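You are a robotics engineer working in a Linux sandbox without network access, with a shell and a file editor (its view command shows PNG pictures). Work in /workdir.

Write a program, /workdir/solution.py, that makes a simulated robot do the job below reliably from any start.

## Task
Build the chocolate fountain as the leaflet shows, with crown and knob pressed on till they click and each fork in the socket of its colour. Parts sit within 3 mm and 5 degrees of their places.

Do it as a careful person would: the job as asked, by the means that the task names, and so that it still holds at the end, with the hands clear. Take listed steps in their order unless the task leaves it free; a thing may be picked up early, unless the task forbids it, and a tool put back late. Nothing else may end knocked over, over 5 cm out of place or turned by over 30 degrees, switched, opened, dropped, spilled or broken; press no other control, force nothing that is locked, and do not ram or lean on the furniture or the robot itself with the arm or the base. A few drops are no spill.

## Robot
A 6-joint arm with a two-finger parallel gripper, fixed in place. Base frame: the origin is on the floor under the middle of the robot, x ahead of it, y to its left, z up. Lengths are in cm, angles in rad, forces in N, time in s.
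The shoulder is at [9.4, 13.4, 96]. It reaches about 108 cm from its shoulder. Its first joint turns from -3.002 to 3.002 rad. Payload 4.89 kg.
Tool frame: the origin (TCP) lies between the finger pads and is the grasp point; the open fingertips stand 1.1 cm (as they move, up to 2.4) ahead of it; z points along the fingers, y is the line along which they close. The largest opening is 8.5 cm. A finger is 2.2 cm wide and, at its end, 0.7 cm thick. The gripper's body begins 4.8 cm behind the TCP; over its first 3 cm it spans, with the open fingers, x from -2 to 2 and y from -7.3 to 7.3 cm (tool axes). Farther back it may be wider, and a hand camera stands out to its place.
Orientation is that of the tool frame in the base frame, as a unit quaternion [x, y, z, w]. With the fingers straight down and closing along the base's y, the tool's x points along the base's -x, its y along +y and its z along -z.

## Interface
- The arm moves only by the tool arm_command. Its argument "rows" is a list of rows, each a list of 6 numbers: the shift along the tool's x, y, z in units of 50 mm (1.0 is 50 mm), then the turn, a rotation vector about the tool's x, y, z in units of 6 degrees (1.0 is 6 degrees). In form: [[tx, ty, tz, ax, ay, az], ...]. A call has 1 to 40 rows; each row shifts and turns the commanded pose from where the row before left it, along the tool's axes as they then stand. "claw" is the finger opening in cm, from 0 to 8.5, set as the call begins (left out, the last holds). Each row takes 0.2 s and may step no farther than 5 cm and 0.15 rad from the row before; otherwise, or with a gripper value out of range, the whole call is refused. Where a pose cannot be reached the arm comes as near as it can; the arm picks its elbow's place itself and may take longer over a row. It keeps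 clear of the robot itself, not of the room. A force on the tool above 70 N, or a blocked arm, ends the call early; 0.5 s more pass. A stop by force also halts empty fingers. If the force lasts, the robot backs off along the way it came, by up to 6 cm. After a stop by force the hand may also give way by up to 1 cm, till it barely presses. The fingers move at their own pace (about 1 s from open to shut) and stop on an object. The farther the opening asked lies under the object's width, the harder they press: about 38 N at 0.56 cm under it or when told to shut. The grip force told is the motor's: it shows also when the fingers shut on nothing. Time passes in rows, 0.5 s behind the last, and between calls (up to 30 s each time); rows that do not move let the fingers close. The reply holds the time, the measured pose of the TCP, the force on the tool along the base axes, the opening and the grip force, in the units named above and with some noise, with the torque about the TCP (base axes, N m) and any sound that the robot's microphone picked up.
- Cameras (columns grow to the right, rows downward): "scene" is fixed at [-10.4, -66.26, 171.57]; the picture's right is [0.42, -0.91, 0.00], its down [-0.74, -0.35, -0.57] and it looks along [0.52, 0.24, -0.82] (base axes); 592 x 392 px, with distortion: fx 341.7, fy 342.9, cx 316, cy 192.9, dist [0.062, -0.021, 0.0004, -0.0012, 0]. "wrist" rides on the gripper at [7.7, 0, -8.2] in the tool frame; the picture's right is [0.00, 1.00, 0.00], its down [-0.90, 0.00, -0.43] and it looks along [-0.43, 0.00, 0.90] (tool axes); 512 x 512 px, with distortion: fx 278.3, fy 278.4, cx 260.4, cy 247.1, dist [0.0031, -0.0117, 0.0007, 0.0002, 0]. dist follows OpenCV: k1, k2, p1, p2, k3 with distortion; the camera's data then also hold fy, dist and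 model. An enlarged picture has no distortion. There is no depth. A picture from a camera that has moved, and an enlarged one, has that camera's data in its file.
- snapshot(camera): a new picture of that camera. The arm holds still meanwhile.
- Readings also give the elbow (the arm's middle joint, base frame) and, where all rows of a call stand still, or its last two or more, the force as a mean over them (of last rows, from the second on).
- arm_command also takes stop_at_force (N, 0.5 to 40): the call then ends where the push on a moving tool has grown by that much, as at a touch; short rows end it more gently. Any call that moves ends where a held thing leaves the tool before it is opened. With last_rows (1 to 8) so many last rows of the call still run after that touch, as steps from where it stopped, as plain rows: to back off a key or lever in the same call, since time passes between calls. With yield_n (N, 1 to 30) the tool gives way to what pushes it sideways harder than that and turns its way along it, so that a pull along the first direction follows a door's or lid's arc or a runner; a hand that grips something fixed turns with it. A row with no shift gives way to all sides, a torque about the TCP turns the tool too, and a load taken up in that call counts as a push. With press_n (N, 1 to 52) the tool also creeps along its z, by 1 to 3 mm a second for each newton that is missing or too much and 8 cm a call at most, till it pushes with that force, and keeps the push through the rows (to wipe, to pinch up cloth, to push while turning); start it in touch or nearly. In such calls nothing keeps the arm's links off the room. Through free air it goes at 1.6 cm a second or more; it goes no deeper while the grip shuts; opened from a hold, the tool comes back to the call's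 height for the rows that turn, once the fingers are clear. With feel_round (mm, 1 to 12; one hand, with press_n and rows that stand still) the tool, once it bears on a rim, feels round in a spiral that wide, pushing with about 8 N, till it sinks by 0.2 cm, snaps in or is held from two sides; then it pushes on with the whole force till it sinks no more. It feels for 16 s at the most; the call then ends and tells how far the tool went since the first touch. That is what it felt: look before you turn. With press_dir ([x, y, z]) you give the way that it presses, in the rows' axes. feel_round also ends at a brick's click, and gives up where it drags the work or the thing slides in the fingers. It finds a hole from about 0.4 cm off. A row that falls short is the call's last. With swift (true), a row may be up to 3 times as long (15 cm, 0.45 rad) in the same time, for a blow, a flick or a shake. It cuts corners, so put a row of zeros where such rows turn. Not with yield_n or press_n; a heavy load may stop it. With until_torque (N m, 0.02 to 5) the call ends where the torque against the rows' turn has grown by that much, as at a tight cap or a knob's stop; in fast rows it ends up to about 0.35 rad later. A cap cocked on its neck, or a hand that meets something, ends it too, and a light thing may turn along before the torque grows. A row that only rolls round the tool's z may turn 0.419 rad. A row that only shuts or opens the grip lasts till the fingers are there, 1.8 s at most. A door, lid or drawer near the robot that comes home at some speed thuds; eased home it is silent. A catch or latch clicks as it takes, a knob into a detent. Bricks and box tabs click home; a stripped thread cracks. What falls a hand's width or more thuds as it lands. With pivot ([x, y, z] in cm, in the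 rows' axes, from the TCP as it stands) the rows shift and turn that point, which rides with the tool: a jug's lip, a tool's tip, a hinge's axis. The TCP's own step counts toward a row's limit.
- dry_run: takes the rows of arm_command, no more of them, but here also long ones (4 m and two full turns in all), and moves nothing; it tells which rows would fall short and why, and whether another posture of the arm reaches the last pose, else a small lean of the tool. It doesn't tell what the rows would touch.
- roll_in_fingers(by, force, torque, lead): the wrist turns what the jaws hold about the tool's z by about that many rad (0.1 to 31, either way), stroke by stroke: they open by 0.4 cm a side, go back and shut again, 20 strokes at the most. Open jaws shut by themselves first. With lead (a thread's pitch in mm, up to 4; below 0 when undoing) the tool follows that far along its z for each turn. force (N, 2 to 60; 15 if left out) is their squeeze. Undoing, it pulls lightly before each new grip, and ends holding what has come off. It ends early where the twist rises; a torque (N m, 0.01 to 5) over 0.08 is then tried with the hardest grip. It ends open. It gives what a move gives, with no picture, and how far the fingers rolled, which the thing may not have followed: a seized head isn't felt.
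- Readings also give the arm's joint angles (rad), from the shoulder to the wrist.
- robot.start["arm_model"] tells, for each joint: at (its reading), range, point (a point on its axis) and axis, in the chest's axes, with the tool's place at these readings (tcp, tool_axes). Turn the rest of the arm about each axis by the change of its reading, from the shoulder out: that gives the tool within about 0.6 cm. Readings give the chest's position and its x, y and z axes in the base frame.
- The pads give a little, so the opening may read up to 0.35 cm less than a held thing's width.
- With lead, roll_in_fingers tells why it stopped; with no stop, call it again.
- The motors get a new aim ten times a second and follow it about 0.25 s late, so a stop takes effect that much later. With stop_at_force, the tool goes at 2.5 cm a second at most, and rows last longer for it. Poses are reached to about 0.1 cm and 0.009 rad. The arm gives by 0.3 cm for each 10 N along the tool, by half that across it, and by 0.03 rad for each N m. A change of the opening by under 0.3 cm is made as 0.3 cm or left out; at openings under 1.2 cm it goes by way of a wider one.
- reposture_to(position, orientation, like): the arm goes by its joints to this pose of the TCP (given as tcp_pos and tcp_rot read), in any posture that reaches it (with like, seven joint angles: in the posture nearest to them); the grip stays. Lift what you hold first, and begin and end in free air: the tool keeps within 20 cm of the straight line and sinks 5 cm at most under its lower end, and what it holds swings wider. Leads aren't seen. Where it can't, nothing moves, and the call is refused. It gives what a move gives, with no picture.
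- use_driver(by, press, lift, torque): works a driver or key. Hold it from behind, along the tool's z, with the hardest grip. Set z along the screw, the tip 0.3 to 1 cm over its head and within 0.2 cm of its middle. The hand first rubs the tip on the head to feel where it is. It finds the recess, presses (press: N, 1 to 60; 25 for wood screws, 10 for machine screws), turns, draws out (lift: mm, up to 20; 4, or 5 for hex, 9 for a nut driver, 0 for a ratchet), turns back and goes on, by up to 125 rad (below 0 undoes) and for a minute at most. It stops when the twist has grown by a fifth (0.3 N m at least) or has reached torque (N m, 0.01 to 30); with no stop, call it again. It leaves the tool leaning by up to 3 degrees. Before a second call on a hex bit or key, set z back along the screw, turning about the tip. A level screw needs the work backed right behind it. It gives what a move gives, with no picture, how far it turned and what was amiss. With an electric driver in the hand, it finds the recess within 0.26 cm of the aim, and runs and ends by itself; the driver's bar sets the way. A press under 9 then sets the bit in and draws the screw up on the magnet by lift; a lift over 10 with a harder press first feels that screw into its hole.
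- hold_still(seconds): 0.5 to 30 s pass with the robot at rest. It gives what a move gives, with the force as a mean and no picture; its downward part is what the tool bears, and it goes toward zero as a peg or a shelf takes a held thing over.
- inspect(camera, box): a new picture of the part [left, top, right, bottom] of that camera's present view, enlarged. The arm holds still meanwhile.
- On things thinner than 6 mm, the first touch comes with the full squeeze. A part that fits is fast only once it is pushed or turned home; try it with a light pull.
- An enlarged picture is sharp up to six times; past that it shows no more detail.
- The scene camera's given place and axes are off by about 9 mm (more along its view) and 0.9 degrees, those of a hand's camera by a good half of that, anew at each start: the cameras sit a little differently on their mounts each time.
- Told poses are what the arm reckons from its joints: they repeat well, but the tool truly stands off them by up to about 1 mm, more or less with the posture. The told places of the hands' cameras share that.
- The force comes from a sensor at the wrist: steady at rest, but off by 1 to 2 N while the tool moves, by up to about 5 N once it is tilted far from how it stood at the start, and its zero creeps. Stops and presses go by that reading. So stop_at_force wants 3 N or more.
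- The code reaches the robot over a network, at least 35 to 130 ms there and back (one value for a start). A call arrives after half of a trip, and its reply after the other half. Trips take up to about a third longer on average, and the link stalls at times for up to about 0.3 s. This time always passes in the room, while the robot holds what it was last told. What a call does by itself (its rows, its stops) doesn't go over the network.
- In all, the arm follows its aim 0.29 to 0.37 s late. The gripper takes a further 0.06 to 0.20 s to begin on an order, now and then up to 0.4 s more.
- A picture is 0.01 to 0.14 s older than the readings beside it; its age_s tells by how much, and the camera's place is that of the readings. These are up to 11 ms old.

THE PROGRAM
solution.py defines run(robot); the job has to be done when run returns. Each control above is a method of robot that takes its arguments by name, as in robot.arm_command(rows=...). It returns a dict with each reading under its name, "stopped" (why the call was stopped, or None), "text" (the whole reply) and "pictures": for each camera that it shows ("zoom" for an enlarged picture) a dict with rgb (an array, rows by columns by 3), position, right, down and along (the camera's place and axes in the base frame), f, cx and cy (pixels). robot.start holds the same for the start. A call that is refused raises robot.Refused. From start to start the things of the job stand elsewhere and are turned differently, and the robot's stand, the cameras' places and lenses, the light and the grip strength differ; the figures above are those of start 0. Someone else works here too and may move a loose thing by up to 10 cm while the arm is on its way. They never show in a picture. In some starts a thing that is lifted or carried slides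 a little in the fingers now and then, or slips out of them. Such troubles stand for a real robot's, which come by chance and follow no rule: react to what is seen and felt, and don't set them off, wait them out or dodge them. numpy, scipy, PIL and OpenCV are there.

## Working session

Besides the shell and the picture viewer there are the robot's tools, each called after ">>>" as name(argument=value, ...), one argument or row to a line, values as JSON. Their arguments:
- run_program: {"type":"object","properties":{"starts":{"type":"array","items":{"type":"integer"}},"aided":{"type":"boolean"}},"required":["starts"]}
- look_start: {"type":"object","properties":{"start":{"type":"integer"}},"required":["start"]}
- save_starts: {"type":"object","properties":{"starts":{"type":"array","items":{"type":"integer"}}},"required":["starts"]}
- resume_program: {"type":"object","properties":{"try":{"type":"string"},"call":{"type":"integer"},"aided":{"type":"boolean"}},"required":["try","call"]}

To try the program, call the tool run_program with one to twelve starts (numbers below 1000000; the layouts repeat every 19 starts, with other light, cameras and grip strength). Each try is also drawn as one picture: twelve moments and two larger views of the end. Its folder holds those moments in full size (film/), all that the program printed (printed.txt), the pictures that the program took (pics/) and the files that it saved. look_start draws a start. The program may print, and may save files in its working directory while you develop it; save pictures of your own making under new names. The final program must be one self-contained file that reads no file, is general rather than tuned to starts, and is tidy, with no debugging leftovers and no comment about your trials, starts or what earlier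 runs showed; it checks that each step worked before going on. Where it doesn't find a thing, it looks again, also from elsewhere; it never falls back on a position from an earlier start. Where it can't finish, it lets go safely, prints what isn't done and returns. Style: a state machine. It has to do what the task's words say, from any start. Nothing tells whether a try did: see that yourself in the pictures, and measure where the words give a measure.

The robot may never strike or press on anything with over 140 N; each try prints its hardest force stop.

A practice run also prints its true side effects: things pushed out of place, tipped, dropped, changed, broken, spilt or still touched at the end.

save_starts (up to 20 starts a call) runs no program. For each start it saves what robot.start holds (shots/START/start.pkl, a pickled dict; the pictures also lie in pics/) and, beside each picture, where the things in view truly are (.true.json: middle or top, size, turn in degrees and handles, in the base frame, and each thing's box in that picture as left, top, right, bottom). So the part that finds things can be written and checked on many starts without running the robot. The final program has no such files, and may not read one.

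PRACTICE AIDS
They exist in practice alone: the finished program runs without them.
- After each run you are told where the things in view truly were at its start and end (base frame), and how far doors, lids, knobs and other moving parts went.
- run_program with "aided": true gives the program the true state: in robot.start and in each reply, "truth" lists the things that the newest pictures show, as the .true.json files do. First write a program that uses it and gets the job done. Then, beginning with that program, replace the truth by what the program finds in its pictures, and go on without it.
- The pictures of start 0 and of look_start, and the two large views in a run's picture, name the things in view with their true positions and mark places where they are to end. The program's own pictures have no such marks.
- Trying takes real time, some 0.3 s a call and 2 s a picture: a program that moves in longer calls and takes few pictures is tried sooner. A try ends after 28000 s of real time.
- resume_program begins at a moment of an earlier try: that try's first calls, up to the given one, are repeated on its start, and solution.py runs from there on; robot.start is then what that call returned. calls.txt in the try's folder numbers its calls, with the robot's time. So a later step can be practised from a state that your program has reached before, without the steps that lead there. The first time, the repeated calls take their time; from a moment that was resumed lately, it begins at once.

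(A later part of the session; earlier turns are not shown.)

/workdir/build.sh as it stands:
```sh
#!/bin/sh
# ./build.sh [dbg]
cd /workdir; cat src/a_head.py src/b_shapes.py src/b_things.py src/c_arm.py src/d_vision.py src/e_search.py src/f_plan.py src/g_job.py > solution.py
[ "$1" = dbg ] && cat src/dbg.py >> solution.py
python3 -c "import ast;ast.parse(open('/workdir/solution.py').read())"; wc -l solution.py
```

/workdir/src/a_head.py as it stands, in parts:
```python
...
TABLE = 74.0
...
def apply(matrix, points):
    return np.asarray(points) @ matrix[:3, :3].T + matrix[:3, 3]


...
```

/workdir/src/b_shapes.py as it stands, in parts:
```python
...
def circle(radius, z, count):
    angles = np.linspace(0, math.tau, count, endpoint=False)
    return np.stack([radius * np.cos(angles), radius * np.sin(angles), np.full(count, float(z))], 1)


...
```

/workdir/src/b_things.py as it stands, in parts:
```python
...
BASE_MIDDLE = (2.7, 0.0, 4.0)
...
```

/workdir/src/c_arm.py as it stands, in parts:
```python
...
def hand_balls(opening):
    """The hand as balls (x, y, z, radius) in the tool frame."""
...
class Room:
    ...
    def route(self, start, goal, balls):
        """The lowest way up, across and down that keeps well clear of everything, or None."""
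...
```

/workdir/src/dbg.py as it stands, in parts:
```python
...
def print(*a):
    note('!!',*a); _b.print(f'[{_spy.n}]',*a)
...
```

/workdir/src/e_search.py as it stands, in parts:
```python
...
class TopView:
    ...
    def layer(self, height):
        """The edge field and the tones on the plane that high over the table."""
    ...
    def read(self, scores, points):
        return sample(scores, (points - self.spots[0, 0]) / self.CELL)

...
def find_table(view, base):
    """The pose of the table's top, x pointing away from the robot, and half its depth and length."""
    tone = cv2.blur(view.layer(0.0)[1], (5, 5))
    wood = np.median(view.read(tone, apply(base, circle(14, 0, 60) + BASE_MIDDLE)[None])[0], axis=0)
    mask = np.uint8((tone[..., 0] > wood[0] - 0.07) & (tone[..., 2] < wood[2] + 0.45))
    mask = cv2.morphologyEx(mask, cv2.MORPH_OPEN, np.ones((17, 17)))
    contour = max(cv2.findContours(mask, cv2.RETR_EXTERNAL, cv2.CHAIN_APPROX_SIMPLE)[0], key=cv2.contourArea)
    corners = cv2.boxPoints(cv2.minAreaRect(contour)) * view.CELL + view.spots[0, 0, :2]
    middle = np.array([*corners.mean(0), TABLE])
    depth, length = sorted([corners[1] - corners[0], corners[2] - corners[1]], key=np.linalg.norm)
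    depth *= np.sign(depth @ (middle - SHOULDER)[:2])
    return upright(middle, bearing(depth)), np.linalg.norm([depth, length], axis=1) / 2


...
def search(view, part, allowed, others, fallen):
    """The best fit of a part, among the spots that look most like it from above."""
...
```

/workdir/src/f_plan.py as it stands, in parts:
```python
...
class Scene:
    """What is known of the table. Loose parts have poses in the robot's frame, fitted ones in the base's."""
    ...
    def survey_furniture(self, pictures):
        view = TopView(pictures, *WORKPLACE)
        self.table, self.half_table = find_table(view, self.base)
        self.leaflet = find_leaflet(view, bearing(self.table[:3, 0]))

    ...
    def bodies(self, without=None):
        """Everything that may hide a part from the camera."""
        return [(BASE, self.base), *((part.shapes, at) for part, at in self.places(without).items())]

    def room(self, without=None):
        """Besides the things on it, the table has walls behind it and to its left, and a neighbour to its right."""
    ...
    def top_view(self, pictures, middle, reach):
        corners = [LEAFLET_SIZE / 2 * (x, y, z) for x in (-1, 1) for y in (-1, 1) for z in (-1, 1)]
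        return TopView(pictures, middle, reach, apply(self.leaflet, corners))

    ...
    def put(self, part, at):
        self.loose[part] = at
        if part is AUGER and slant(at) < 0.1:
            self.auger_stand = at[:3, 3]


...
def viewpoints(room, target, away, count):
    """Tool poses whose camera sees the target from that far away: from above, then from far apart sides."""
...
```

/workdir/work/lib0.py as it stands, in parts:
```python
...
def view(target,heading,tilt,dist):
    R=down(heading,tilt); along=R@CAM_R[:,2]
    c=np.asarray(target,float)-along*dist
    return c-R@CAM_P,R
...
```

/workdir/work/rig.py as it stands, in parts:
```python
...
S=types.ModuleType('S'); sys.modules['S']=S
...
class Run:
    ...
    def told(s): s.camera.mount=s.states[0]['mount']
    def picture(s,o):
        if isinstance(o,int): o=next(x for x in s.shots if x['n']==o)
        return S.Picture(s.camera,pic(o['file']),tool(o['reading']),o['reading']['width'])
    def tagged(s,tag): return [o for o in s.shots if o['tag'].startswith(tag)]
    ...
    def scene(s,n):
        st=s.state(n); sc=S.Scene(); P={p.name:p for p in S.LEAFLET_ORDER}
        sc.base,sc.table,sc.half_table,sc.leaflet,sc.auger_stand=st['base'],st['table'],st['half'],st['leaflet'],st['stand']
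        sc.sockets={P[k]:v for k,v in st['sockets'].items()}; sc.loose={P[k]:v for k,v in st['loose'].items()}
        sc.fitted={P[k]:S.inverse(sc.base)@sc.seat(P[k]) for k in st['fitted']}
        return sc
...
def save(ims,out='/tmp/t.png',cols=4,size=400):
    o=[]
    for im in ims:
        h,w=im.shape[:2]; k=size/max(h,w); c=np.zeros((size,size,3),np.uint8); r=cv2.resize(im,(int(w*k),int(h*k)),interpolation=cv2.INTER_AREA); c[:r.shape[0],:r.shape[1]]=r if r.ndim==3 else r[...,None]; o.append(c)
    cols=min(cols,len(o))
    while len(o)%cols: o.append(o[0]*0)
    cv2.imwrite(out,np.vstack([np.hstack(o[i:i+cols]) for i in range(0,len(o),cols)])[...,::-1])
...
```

View /tmp/t.png

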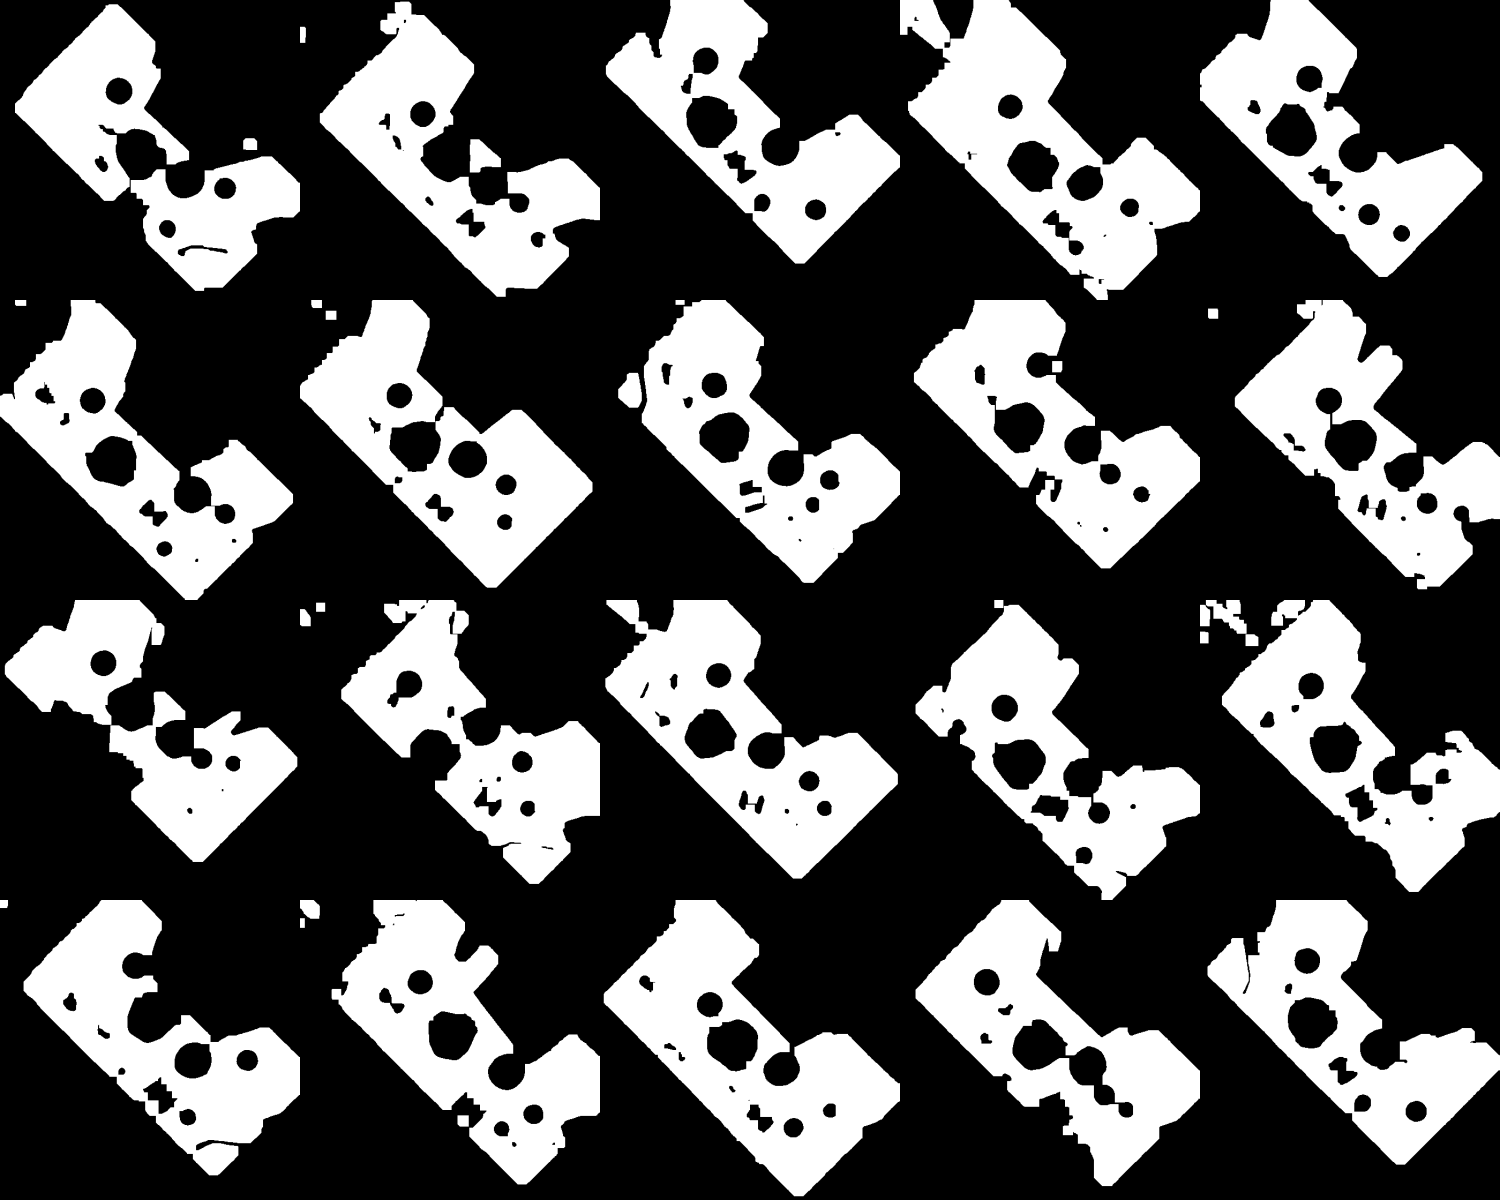

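```bash
cd /workdir && python3 - <<'EOF'
import re
p='src/e_search.py'; s=open(p).read()
old=s[s.index("    tone = cv2.blur(view.layer(0.0)[1], (5, 5))"):s.index("    middle = np.array([*corners.mean(0), TABLE])")]
new='''    redness = cv2.blur(view.layer(0.0)[1][..., 0], (5, 5))
    wood = np.median(view.read(redness, apply(base, circle(14, 0, 60) + BASE_MIDDLE)[None]))
    mask = cv2.morphologyEx(np.uint8(redness > wood - 0.07), cv2.MORPH_OPEN, np.ones((25, 25)))
    pieces = cv2.findContours(mask, cv2.RETR_EXTERNAL, cv2.CHAIN_APPROX_SIMPLE)[0]
    areas = [cv2.contourArea(piece) for piece in pieces]
    border = np.vstack([piece for piece, area in zip(pieces, areas) if area > 0.2 * max(areas)])
    corners = cv2.boxPoints(cv2.minAreaRect(border)) * view.CELL + view.spots[0, 0, :2]
'''
s=s.replace(old,new); open(p,'w').write(s)
EOF
cat > /tmp/a.py <<'EOF'
import sys; sys.path.insert(0,'work')
from rig import *
r=Run('014_start20'); r.told()
ps=[r.picture(o) for o in r.tagged('survey')]
sc=S.Scene(); sc.base=r.states[-1]['base']; sc.survey_furniture(ps)
print(sc.table.round(2),sc.half_table,sc.leaflet.round(2))
rim=S.apply(sc.base,S.circle(11,0,12)+S.BASE_MIDDLE)
for t in S.viewpoints(sc.room(),rim.mean(0),34,4): print(t[:3,3].round(1), sc.room().route(r.states[1]['aim'],t,S.hand_balls(8.5)) is not None)
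EOF
python3 /tmp/a.py; ./build.sh dbg
```

```text
[[  0.7    0.71   0.    59.92]
 [ -0.71   0.7    0.   -44.05]
 [  0.     0.     1.    74.  ]
 [  0.     0.     0.     1.  ]] [35.043255 65.31251 ] [[  0.56   0.73   0.38  73.96]
 [ -0.6    0.68  -0.41 -56.95]
 [ -0.56   0.     0.83  87.29]
 [  0.     0.     0.     1.  ]]
[ 42.3 -46.4 101.2] True
[ 52.7 -48.2 102.1] True
[ 45.9 -36.4 101.2] True
[ 56.4 -38.3 101.2] True
1582 solution.py
```

>>> run_program(
  starts=[20],
  aided=true,
)

```text
start 20: the program ran to its end; ended at 552 s after 346 calls; force stops 0; side effects: none; picture: runs/015_start20/film.png
truly, at the start (base frame, cm): fountain base middle [50.0, -42.8, 77.5], turned 135.0 degrees; fountain basin middle [70.3, -30.1, 75.7], turned -146.0 degrees; auger middle [35.4, -52.6, 81.0], turned -118.0 degrees; fountain column middle [33.3, -37.4, 81.1], turned 40.0 degrees; large tier middle [40.9, -71.8, 75.2], turned 33.0 degrees; medium tier middle [89.8, -26.2, 75.2], turned 46.0 degrees; small tier middle [62.9, -7.7, 75.2], turned -120.0 degrees; green dipping fork middle [50.5, -14.7, 76.0], turned -136.0 degrees; red dipping fork middle [47.6, -17.5, 76.0], turned -136.0 degrees; blue dipping fork middle [44.7, -20.3, 76.0], turned -136.0 degrees; yellow dipping fork middle [41.8, -23.2, 76.0], turned -136.0 degrees; fountain crown middle [78.7, 0.3, 75.1], turned -165.0 degrees; speed knob middle [69.3, 3.3, 74.9], turned -68.0 degrees; fork rest middle [46.3, -19.1, 74.9], turned -136.0 degrees
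truly, at the end (base frame, cm): fountain base middle [50.0, -42.8, 77.5], turned 135.0 degrees; fountain basin middle [48.1, -44.7, 80.2], turned -161.0 degrees; auger middle [48.1, -44.8, 85.6], turned 137.0 degrees; fountain column middle [48.2, -44.7, 85.9], turned -103.0 degrees; large tier middle [48.2, -44.7, 83.8], turned 50.0 degrees; medium tier middle [48.2, -44.7, 87.0], turned 20.0 degrees; small tier middle [48.1, -44.8, 90.0], turned -155.0 degrees; green dipping fork middle [51.7, -34.0, 81.7], turned -60.0 degrees; red dipping fork middle [59.0, -46.4, 81.7], turned -58.0 degrees; blue dipping fork middle [46.5, -34.0, 81.7], turned -49.0 degrees; yellow dipping fork middle [59.0, -41.3, 81.7], turned -50.0 degrees; fountain crown middle [48.2, -44.7, 93.3], turned 151.0 degrees; speed knob middle [55.6, -37.4, 76.9], turned -141.0 degrees; auger stand middle [35.4, -52.6, 75.2], turned -118.0 degrees
[346] The fountain is built.
```

```bash
cd /workdir && cat runs/015_start20/log.txt | cut -c1-170
```

```text
[0 0s] SURVEY  cpu 0
[18 19s] CALIBRATE  cpu 1
[18 19s]    base 0.81 918
[18 19s]    base 0.77 940
[18 19s]    base 0.82 834
[18 19s]    base 0.24 834
[18 19s]    base 0.35 918
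[18 19s]    base 0.37 896
[18 19s]    table [59.86, -43.99] [35.02000045776367, 65.36000061035156] [73.95, -56.71, 87.29] base [48.11, -45.48] 44.45
[30 41s]    base 0.89 917
[30 41s]    base 0.88 911
[30 41s]    base 0.87 916
[30 41s]    base 0.87 914
[30 41s]    table [60.06, -43.31] [35.09000015258789, 65.05000305175781] [73.76, -56.41, 87.29] base [48.11, -44.81] 44.72
[30 41s] MAP  cpu 12
[30 41s]    search basin 0.94 695 [70.28, -30.2, 75.7] 0.0 err [-0.02, -0.1, 0.0] tilt 0
[30 41s]    search large tier 0.79 763 [40.91, -71.97, 75.25] 0.0 err [0.01, -0.17, 0.05] tilt 0
[30 41s]    search medium tier 0.79 756 [89.83, -26.33, 75.25] 0.0 err [0.03, -0.13, 0.05] tilt 0
[30 41s]    search small tier 0.77 463 [62.96, -7.74, 75.25] 0.0 err [0.06, -0.04, 0.05] tilt 0
[30 41s]    search auger 0.55 557 [35.4, -52.68, 81.0] 0.0 err [0.0, -0.08, 0.0] tilt 0
[30 41s]    search fallen auger 0.31 569 [58.43, -5.98, 73.92] 95.0 err [23.03, 46.62, -7.08] tilt 0
[30 41s]    search column 0.74 1119 [33.27, -37.52, 81.1] 0.0 err [-0.03, -0.12, 0.0] tilt 0
[30 41s]    search crown 0.9 458 [78.7, 0.12, 75.1] 0.0 err [-0.0, -0.18, 0.0] tilt 0
[30 41s]    search blue fork 0.82 394 [44.71, -20.33, 76.0] 90.0 err [0.01, -0.03, 0.0] tilt 90
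[30 41s]    search green fork 0.67 270 [50.42, -14.75, 76.0] 90.0 err [-0.08, -0.05, 0.0] tilt 90
[30 41s]    search fallen green fork 0.68 271 [50.43, -14.72, 75.85] 90.4 err [-0.07, -0.02, -0.15] tilt 90
[30 41s]    search yellow fork 0.82 400 [41.78, -23.22, 76.0] 90.0 err [-0.02, -0.02, 0.0] tilt 90
[30 41s]    search red fork 0.76 348 [47.57, -17.54, 76.0] 90.0 err [-0.03, -0.04, 0.0] tilt 90
[30 41s]    search knob 0.94 78 [69.27, 3.21, 74.9] 0.0 err [-0.03, -0.09, 0.0] tilt 0
[30 41s] CHOOSE  cpu 96
[30 41s] APPROACH KNOB cpu 96
[31 41s]    plan 28.8 tilt 0 roll [0.01, 0.63] spin -120
[34 78s]    look knob 0.96 76 [69.37, 3.23, 74.9] 0.0 err [0.07, -0.07, 0.0] tilt 0
[34 78s] GRASP KNOB cpu 96
[36 80s]    plan 28.8 tilt 0 roll [0.01, 0.63] spin -120
[38 82s]    look knob 0.99 72 [69.35, 3.24, 74.9] 0.0 err [0.05, -0.06, 0.0] tilt 0
[41 86s] CARRY KNOB cpu 97
[43 92s] ALIGN KNOB cpu 97
[45 92s]    held knob 0.93 70 [55.62, -37.4, 80.84] 0.3 err [0.02, -0.1, -0.06] tilt 0
[45 92s]      moved [0.0, -0.06, -0.06]
[48 95s] FIT KNOB cpu 97
[49 97s]     stop stopped in row 9: the force on the tool changed by as much a [55.57, -37.44, 79.13] [0.3, -1.2, -0.2] 2.35 
[49 97s]    lowered True [-0.08, -0.09, 0.17] 2.35
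[51 100s] PRESS KNOB cpu 97
[56 110s]     stop stopped in row 23: the force on the tool changed by as much  [55.69, -37.35, 80.45] [-0.1, -0.8, 0.9] 0.53 
[57 113s]     stop stopped in row 11: the force on the tool changed by as much  [55.72, -37.35, 80.45] [0.3, -0.5, 1.5] 0.48 
[58 117s]     stop stopped in row 15: the force on the tool changed by as much  [55.75, -37.38, 80.34] [0.1, -0.4, 0.9] 0.53 snap
[60 120s] VERIFY KNOB cpu 97
[62 122s]    seated knob 0.96 74 [55.58, -37.42, 76.98] 0.8 err [-0.02, -0.02, 0.08] tilt 0
[62 122s]      off [-0.06, -0.07, 0.08]
[62 122s] CHOOSE KNOB cpu 97
[62 122s] APPROACH BASIN cpu 97
[63 122s]    plan 0.89 tilt 0 roll [0.01, -0.12] spin -60
[66 127s]    look basin 0.92 263 [70.36, -30.16, 75.7] 0.0 err [0.06, -0.06, 0.0] tilt 0
[66 127s] GRASP BASIN cpu 98
[68 128s]    plan 0.89 tilt 0 roll [0.01, -0.12] spin -60
[70 131s]    look basin 0.93 176 [70.36, -30.17, 75.7] 0.0 err [0.06, -0.07, 0.0] tilt 0
[75 137s] CARRY BASIN cpu 99
[77 142s] ALIGN BASIN cpu 99
[79 142s]    held basin 0.87 152 [48.11, -44.79, 85.23] 3.7 err [0.01, -0.09, -0.07] tilt 4
[79 142s]      moved [0.06, 0.03, -0.39]
[82 144s]    held basin 0.85 152 [48.11, -44.84, 84.45] 0.2 err [0.01, -0.14, -0.05] tilt 0
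[82 144s]      moved [-0.0, -0.01, -0.02]
[86 148s] FIT BASIN cpu 100
[87 152s]     stop stopped in row 15: the force on the tool changed by as much  [53.74, -39.2, 82.8] [-0.6, -0.7, -1.8] 0.44 
[87 152s]    lowered True [0.01, 0.04, -0.04] 0.44
[89 155s] VERIFY BASIN cpu 100
[91 156s]    seated basin 0.91 182 [48.14, -44.76, 80.2] 0.2 err [0.04, -0.06, 0.0] tilt 0
[91 156s]      off [0.03, 0.05, 0.0]
[91 156s] CHOOSE BASIN cpu 100
[91 156s] APPROACH AUGER cpu 100
[92 156s]    plan 1.22 tilt 0 roll [-0.06, 2.38] spin 0
[95 162s]    look auger 0.73 263 [35.44, -52.71, 81.0] 0.0 err [0.04, -0.11, 0.0] tilt 0
[95 162s] GRASP AUGER cpu 101
[97 164s]    plan 1.03 tilt 0 roll [-0.06, 2.0] spin 0
[99 166s]    look auger 0.87 268 [35.42, -52.73, 81.0] 0.0 err [0.02, -0.13, 0.0] tilt 0
[102 173s] CARRY AUGER cpu 102
[104 179s] ALIGN AUGER cpu 102
[106 179s]    held auger 0.75 283 [48.09, -44.77, 90.39] 0.3 err [-0.01, -0.07, -0.01] tilt 0
[106 179s]      moved [-0.02, -0.0, -0.02]
[109 182s] FIT AUGER cpu 102
[110 185s]     stop stopped in row 12: the force on the tool changed by as much  [48.18, -44.86, 89.15] [0.4, 0.0, 0.6] 2.21 
[110 185s]    lowered True [0.03, -0.06, 0.01] 2.21
[112 188s] VERIFY AUGER cpu 102
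[114 190s]    seated auger 0.89 255 [48.13, -44.84, 85.63] 0.1 err [0.03, -0.04, 0.03] tilt 0
[114 190s]      off [0.02, -0.03, 0.03]
[114 190s] CHOOSE AUGER cpu 102
[114 190s] APPROACH COLUMN cpu 102
[115 190s]    plan 13.76 tilt 0 roll [0.34, -0.25] spin 0
[118 196s]    look column 0.88 377 [33.37, -37.56, 81.1] 0.0 err [0.07, -0.16, 0.0] tilt 0
[118 196s] GRASP COLUMN cpu 103
[120 198s]    plan 13.79 tilt 0 roll [-0.01, 0.63] spin 0
[122 200s]    look column 0.9 375 [33.35, -37.55, 81.1] 0.0 err [0.05, -0.15, 0.0] tilt 0
[125 210s] CARRY COLUMN cpu 104
[127 217s] ALIGN COLUMN cpu 104
[129 217s]    held column 0.79 343 [48.13, -44.94, 102.1] 0.6 err [0.03, -0.14, -0.0] tilt 0
[129 217s]      moved [0.0, -0.08, -0.01]
[134 222s] FIT COLUMN cpu 104
[136 235s]     stop stopped in row 18: the force on the tool changed by as much  [48.18, -44.85, 89.66] [-0.2, -0.2, 1.1] 3.76 
[136 235s]    lowered True [0.08, -0.14, -0.01] 3.76
[138 239s] VERIFY COLUMN cpu 104
[140 240s]    seated column 0.91 375 [48.2, -44.85, 86.02] 0.4 err [-0.0, -0.05, 0.12] tilt 0
[140 240s]      off [0.09, -0.04, 0.12]
[140 240s] CHOOSE COLUMN cpu 104
[140 240s] APPROACH LARGE TIER cpu 104
[141 240s]    plan 36.6 tilt 0 roll [-0.07, -0.07] spin -30
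[144 247s]    look large tier 0.83 246 [40.91, -71.94, 75.25] 0.0 err [0.01, -0.14, 0.05] tilt 0
[144 247s] GRASP LARGE TIER cpu 105
[146 248s]    plan 36.6 tilt 0 roll [-0.07, -0.07] spin -30
[148 250s]    look large tier 0.79 235 [40.88, -71.94, 75.25] 0.0 err [-0.02, -0.14, 0.05] tilt 0
[152 256s] CARRY LARGE TIER cpu 106
[154 262s] ALIGN LARGE TIER cpu 106
[156 262s]    held large tier 0.75 233 [48.11, -44.7, 96.14] 1.2 err [-0.09, 0.0, 0.14] tilt 0
[156 262s]      moved [-0.06, 0.09, 0.13]
[159 265s] FIT LARGE TIER cpu 106
[160 272s]    lowered True [0.09, -0.11, -0.01] 5.17
[162 274s] VERIFY LARGE TIER cpu 106
[164 276s]    seated large tier 0.84 173 [48.19, -44.78, 84.13] 0.9 err [-0.01, 0.02, 0.33] tilt 1
[164 276s]      off [0.08, 0.03, 0.33]
[164 276s] CHOOSE LARGE TIER cpu 106
[164 276s] APPROACH MEDIUM TIER cpu 106
[165 276s]    plan 33.54 tilt 0 roll [0.07, -0.07] spin -70
[168 284s]    look medium tier 0.88 241 [89.85, -26.3, 75.25] 0.0 err [0.05, -0.1, 0.05] tilt 0
[168 284s] GRASP MEDIUM TIER cpu 107
[170 285s]    plan 33.55 tilt 0 roll [0.07, -0.07] spin -70
[172 287s]    look medium tier 0.9 232 [89.88, -26.32, 75.25] 0.0 err [0.08, -0.12, 0.05] tilt 0
[175 291s] CARRY MEDIUM TIER cpu 107
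[177 299s] ALIGN MEDIUM TIER cpu 107
[179 299s]    held medium tier 0.79 223 [47.99, -44.57, 96.21] 1.4 err [-0.11, 0.03, 0.11] tilt 0
[179 299s]      moved [-0.09, 0.14, 0.16]
[182 302s] FIT MEDIUM TIER cpu 108
[183 309s]     stop stopped in row 29: the force on the tool changed by as much  [48.18, -44.83, 89.66] [0.7, -1.1, 0.6] 4.68 
[183 309s]    lowered True [-0.03, 0.11, 0.2] 4.68
[185 311s] VERIFY MEDIUM TIER cpu 108
[187 313s]    seated medium tier 0.85 175 [48.08, -44.67, 87.28] 0.7 err [-0.12, 0.03, 0.28] tilt 1
[187 313s]      off [-0.03, 0.14, 0.28]
[187 313s] CHOOSE MEDIUM TIER cpu 108
[187 313s] APPROACH SMALL TIER cpu 108
[188 313s]    plan 22.69 tilt 0 roll [-0.02, -0.07] spin -80
[191 320s]    look small tier 0.92 225 [63.02, -7.74, 75.25] 0.0 err [0.12, -0.04, 0.05] tilt 0
[191 320s] GRASP SMALL TIER cpu 109
[193 321s]    plan 22.69 tilt 0 roll [-0.02, -0.07] spin -80
[195 323s]    look small tier 0.92 218 [63.02, -7.74, 75.25] 0.0 err [0.12, -0.04, 0.05] tilt 0
[198 328s] CARRY SMALL TIER cpu 109
[200 334s] ALIGN SMALL TIER cpu 109
[202 334s]    held small tier 0.82 196 [48.06, -44.8, 96.0] 1.4 err [-0.04, 0.0, 0.1] tilt 1
[202 334s]      moved [-0.03, 0.04, 0.06]
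[206 338s] FIT SMALL TIER cpu 110
[207 342s]     stop stopped in row 17: the force on the tool changed by as much  [48.08, -44.78, 92.83] [0.2, -0.6, 0.1] 4.16 
[207 342s]    lowered True [-0.0, -0.03, 0.15] 4.16
[209 345s] VERIFY SMALL TIER cpu 110
[211 346s]    seated small tier 0.85 165 [48.11, -44.83, 90.15] 1.2 err [0.01, -0.03, 0.15] tilt 0
[211 346s]      off [0.0, -0.02, 0.15]
[211 346s] CHOOSE SMALL TIER cpu 110
[211 346s] APPROACH CROWN cpu 110
[212 346s]    plan 1.36 tilt 0 roll [-0.01, -0.07] spin -90
[215 354s]    look crown 0.99 232 [78.82, 0.19, 75.1] 0.0 err [0.12, -0.11, 0.0] tilt 0
[215 354s] GRASP CROWN cpu 111
[217 355s]    plan 1.36 tilt 0 roll [-0.01, -0.07] spin -90
[219 357s]    look crown 0.99 238 [78.82, 0.19, 75.1] 0.0 err [0.12, -0.11, 0.0] tilt 0
[222 362s] CARRY CROWN cpu 111
[224 370s] ALIGN CROWN cpu 111
[226 370s]    held crown 0.94 239 [48.14, -44.93, 96.89] 0.4 err [0.04, -0.03, -0.01] tilt 0
[226 370s]      moved [-0.03, 0.03, 0.01]
[229 373s] FIT CROWN cpu 112
[230 375s]     stop stopped in row 8: the force on the tool changed by as much a [48.12, -44.8, 95.4] [0.6, -0.5, -1.8] 5.08 snap
[230 375s]    lowered True [0.02, 0.0, 0.0] 5.08
[232 378s] PRESS CROWN cpu 112
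[237 385s] VERIFY CROWN cpu 112
[239 386s]    seated crown 1.0 219 [48.17, -44.82, 93.32] 0.0 err [-0.03, -0.12, 0.02] tilt 0
[239 386s]      off [0.06, -0.01, 0.02]
[239 386s] CHOOSE CROWN cpu 112
[239 386s] APPROACH BLUE FORK cpu 112
[240 386s]    plan 62.87 tilt 9 roll [0.0, -0.32] spin 170
[243 392s]    look blue fork 0.96 127 [44.79, -20.35, 76.0] 90.0 err [0.09, -0.05, 0.0] tilt 90
[243 392s] GRASP BLUE FORK cpu 112
[245 393s]    plan 62.59 tilt 9 roll [0.0, -0.32] spin 170
[247 395s]    look blue fork 0.95 124 [44.79, -20.37, 76.0] 90.0 err [0.09, -0.07, 0.0] tilt 90
[250 400s] CARRY BLUE FORK cpu 112
[252 406s] ALIGN BLUE FORK cpu 112
[254 406s]    held blue fork 0.86 122 [46.48, -34.13, 88.2] 0.4 err [-0.12, -0.13, 0.0] tilt 0
[254 406s]      moved [-0.02, -0.02, -0.09]
[257 409s] FIT BLUE FORK cpu 113
[258 414s]     stop stopped in row 19: the force on the tool changed by as much  [47.8, -33.17, 83.86] [1.2, -3.1, -0.3] 1.28 
[258 414s]    lowered True [-0.07, -0.09, -0.01] 1.28
[260 417s] VERIFY BLUE FORK cpu 113
[262 418s]    seated blue fork 0.98 96 [46.42, -34.08, 81.73] 0.5 err [-0.08, -0.08, 0.03] tilt 0
[262 418s]      off [-0.05, -0.03, 0.03]
[262 418s] CHOOSE BLUE FORK cpu 113
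[262 418s] APPROACH GREEN FORK cpu 113
[263 418s]    plan 36.34 tilt 15 roll [0.23, -0.36] spin 160
[266 425s]    look green fork 0.95 126 [50.55, -14.77, 76.0] 90.0 err [0.05, -0.07, 0.0] tilt 90
[266 425s] GRASP GREEN FORK cpu 113
[268 427s]    plan 34.79 tilt 15 roll [0.22, -0.36] spin 160
[270 429s]    look green fork 0.97 122 [50.54, -14.79, 76.0] 90.0 err [0.04, -0.09, 0.0] tilt 90
[273 434s] CARRY GREEN FORK cpu 113
[275 440s] ALIGN GREEN FORK cpu 113
[277 440s]    held green fork 0.88 120 [51.49, -34.15, 88.09] 0.9 err [-0.11, -0.15, -0.11] tilt 0
[277 440s]      moved [-0.08, -0.04, -0.11]
[280 443s] FIT GREEN FORK cpu 114
[281 448s]     stop stopped in row 19: the force on the tool changed by as much  [53.2, -33.29, 84.03] [0.9, -3.0, -0.2] 1.28 
[281 448s]    lowered True [0.01, 0.02, -0.1] 1.28
[283 451s] VERIFY GREEN FORK cpu 114
[285 453s]    seated green fork 1.0 86 [51.57, -34.06, 81.67] 0.2 err [-0.13, -0.06, -0.03] tilt 0
[285 453s]      off [0.01, 0.02, -0.03]
[285 453s] CHOOSE GREEN FORK cpu 114
[285 453s] APPROACH YELLOW FORK cpu 114
[286 453s]    plan 35.3 tilt 3 roll [-0.11, -0.1] spin 170
[289 459s]    look yellow fork 0.94 127 [41.98, -23.11, 76.0] 90.0 err [0.08, -0.01, 0.0] tilt 90
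[289 459s] GRASP YELLOW FORK cpu 114
[291 461s]    plan 35.27 tilt 3 roll [-0.1, -0.1] spin 170
[293 462s]    look yellow fork 0.97 127 [41.98, -23.13, 76.0] 90.0 err [0.08, -0.03, 0.0] tilt 90
[296 467s] CARRY YELLOW FORK cpu 114
[298 474s] ALIGN YELLOW FORK cpu 115
[300 474s]    held yellow fork 0.85 123 [58.86, -41.56, 88.19] 0.6 err [-0.14, -0.16, -0.01] tilt 0
[300 474s]      moved [-0.07, -0.03, -0.09]
[303 477s] FIT YELLOW FORK cpu 115
[304 482s]     stop stopped in row 19: the force on the tool changed by as much  [60.25, -40.53, 83.57] [1.6, -3.2, 0.7] 1.28 
[304 482s]    lowered True [-0.01, 0.0, -0.04] 1.28
[306 485s] VERIFY YELLOW FORK cpu 115
[308 487s]    seated yellow fork 1.0 83 [58.85, -41.42, 81.73] 0.1 err [-0.15, -0.12, 0.03] tilt 0
[308 487s]      off [-0.03, 0.05, 0.03]
[308 487s] CHOOSE YELLOW FORK cpu 115
[308 487s] APPROACH RED FORK cpu 115
[309 487s]    plan 47.09 tilt 15 roll [0.12, 0.22] spin 30
[312 494s]    look red fork 0.96 126 [47.74, -17.53, 76.0] 90.0 err [0.04, -0.13, 0.0] tilt 90
[312 494s] GRASP RED FORK cpu 115
[314 496s]    plan 45.06 tilt 15 roll [0.12, 0.22] spin 30
[316 497s]    look red fork 0.96 122 [47.73, -17.52, 76.0] 90.0 err [0.03, -0.12, 0.0] tilt 90
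[321 504s] CARRY RED FORK cpu 116
[323 513s] ALIGN RED FORK cpu 116
[325 513s]    held red fork 0.93 120 [58.82, -46.45, 88.34] 0.9 err [0.02, 0.05, -0.06] tilt 0
[325 513s]      moved [-0.0, 0.07, -0.07]
[328 523s] FIT RED FORK cpu 116
[329 528s]     stop stopped in row 19: the force on the tool changed by as much  [60.48, -45.73, 84.08] [0.3, -3.6, -0.6] 1.28 
[329 528s]    lowered True [0.01, 0.06, -0.03] 1.28
[331 531s] VERIFY RED FORK cpu 116
[333 532s]    seated red fork 0.99 86 [58.84, -46.5, 81.68] 0.0 err [-0.16, -0.1, -0.02] tilt 0
[333 532s]      off [-0.01, 0.06, -0.02]
[333 532s] CHOOSE RED FORK cpu 116
[333 532s] INSPECT RED FORK cpu 116
[343 546s]    seated knob 0.89 170 [55.61, -37.45, 76.89] 1.0 err [0.01, -0.05, -0.01] tilt 0
[343 546s]      off [-0.03, -0.09, -0.01]
[343 546s]    seated basin 0.91 599 [48.17, -44.73, 80.24] 0.4 err [0.07, -0.03, 0.04] tilt 0
[343 546s]      off [0.06, 0.08, 0.04]
[343 546s]    seated auger 0.67 226 [48.14, -44.8, 85.7] 0.2 err [0.04, 0.0, 0.1] tilt 0
[343 546s]      off [0.03, 0.01, 0.1]
[343 546s]    seated column 0.71 110 [48.15, -44.8, 86.05] 0.3 err [-0.05, -0.1, 0.15] tilt 0
[343 546s]      off [0.04, 0.01, 0.15]
[343 546s]    seated large tier 0.78 224 [48.15, -44.77, 83.83] 1.9 err [-0.05, -0.07, 0.03] tilt 1
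[343 546s]      off [0.04, 0.04, 0.03]
[343 546s]    seated medium tier 0.77 229 [48.11, -44.72, 87.08] 2.7 err [-0.09, -0.02, 0.08] tilt 1
[343 546s]      off [-0.0, 0.09, 0.08]
[343 546s]    seated small tier 0.73 356 [48.18, -44.78, 90.14] 0.7 err [0.08, 0.02, 0.14] tilt 0
[343 546s]      off [0.07, 0.03, 0.14]
[343 546s]    seated crown 0.91 693 [48.18, -44.78, 93.37] 0.1 err [-0.02, -0.08, 0.07] tilt 0
[343 546s]      off [0.07, 0.03, 0.07]
[343 546s]    seated blue fork 0.92 290 [46.49, -34.07, 81.81] 1.0 err [-0.01, -0.07, 0.11] tilt 1
[343 546s]      off [0.02, -0.02, 0.11]
[343 546s]    seated green fork 0.8 287 [51.66, -34.0, 81.7] 1.2 err [-0.04, 0.0, -0.0] tilt 0
[343 546s]      off [0.11, 0.08, -0.0]
[343 546s]    seated yellow fork 0.92 237 [58.94, -41.37, 81.87] 0.3 err [-0.06, -0.07, 0.17] tilt 0
[343 546s]      off [0.07, 0.1, 0.17]
[343 546s]    seated red fork 0.85 266 [58.97, -46.48, 81.76] 0.3 err [-0.03, -0.08, 0.06] tilt 0
[343 546s]      off [0.12, 0.08, 0.06]
[343 546s] PARK RED FORK cpu 118
[346 552s] !! The fountain is built.
[346 552s] cpu 118.44
```

View /workdir/runs/015_start20/film.png

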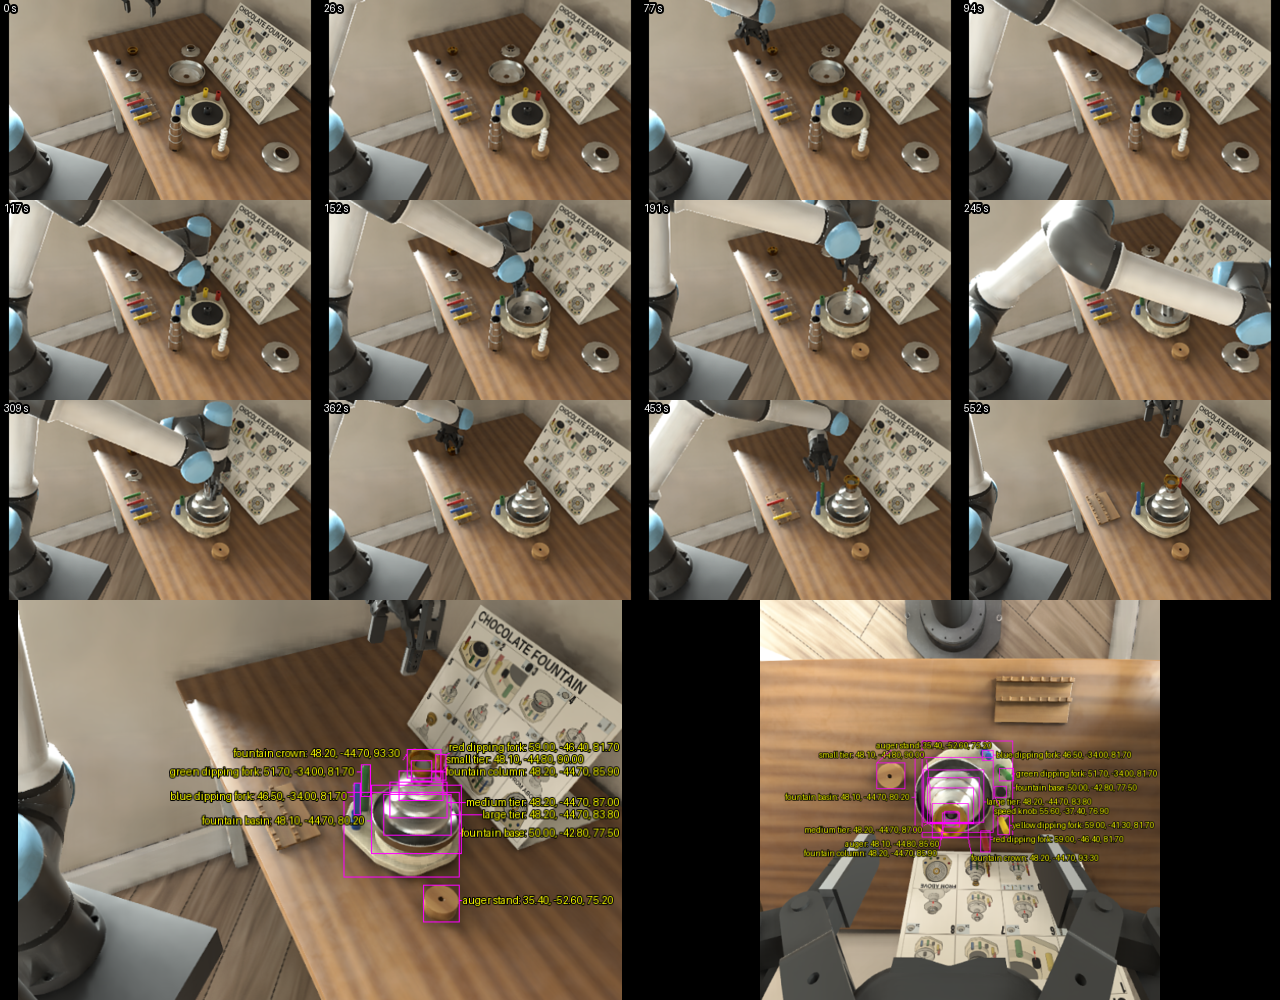

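```bash
cd /workdir
cat > /tmp/a.py <<'EOF'
import sys; sys.path.insert(0,'work')
from rig import *
import time
r=Run('015_start20')
ps=[r.picture(o) for o in r.tagged('survey')]
sc=r.scene(30); sc.loose={}; sc.auger_stand=None
v=sc.top_view(ps,*S.WORKPLACE)
for part in S.SEARCH_ORDER:
    t=time.process_time(); m=S.search(v,part,1,sc.bodies(part),False); sc.put(part,m.at); print(part.name,round(time.process_time()-t,1),round(m.support,2))
ims=[]
for tag in('approach knob','align knob','verify knob','grasp auger'):
    ims.append(r.picture(r.tagged(tag)[0]).rgb)
ims+=[r.picture(o).rgb for o in r.tagged('inspect')]+[r.picture(r.tagged('align red')[0]).rgb]
save(ims,size=380)
EOF
python3 /tmp/a.py
```

```text
basin 1.5 0.94
large tier 0.7 0.79
medium tier 0.2 0.79
small tier 0.3 0.77
auger 8.1 0.55
column 0.8 0.74
crown 0.8 0.9
blue fork 2.0 0.82
green fork 2.1 0.67
yellow fork 2.2 0.82
red fork 2.1 0.76
knob 0.1 0.94
```

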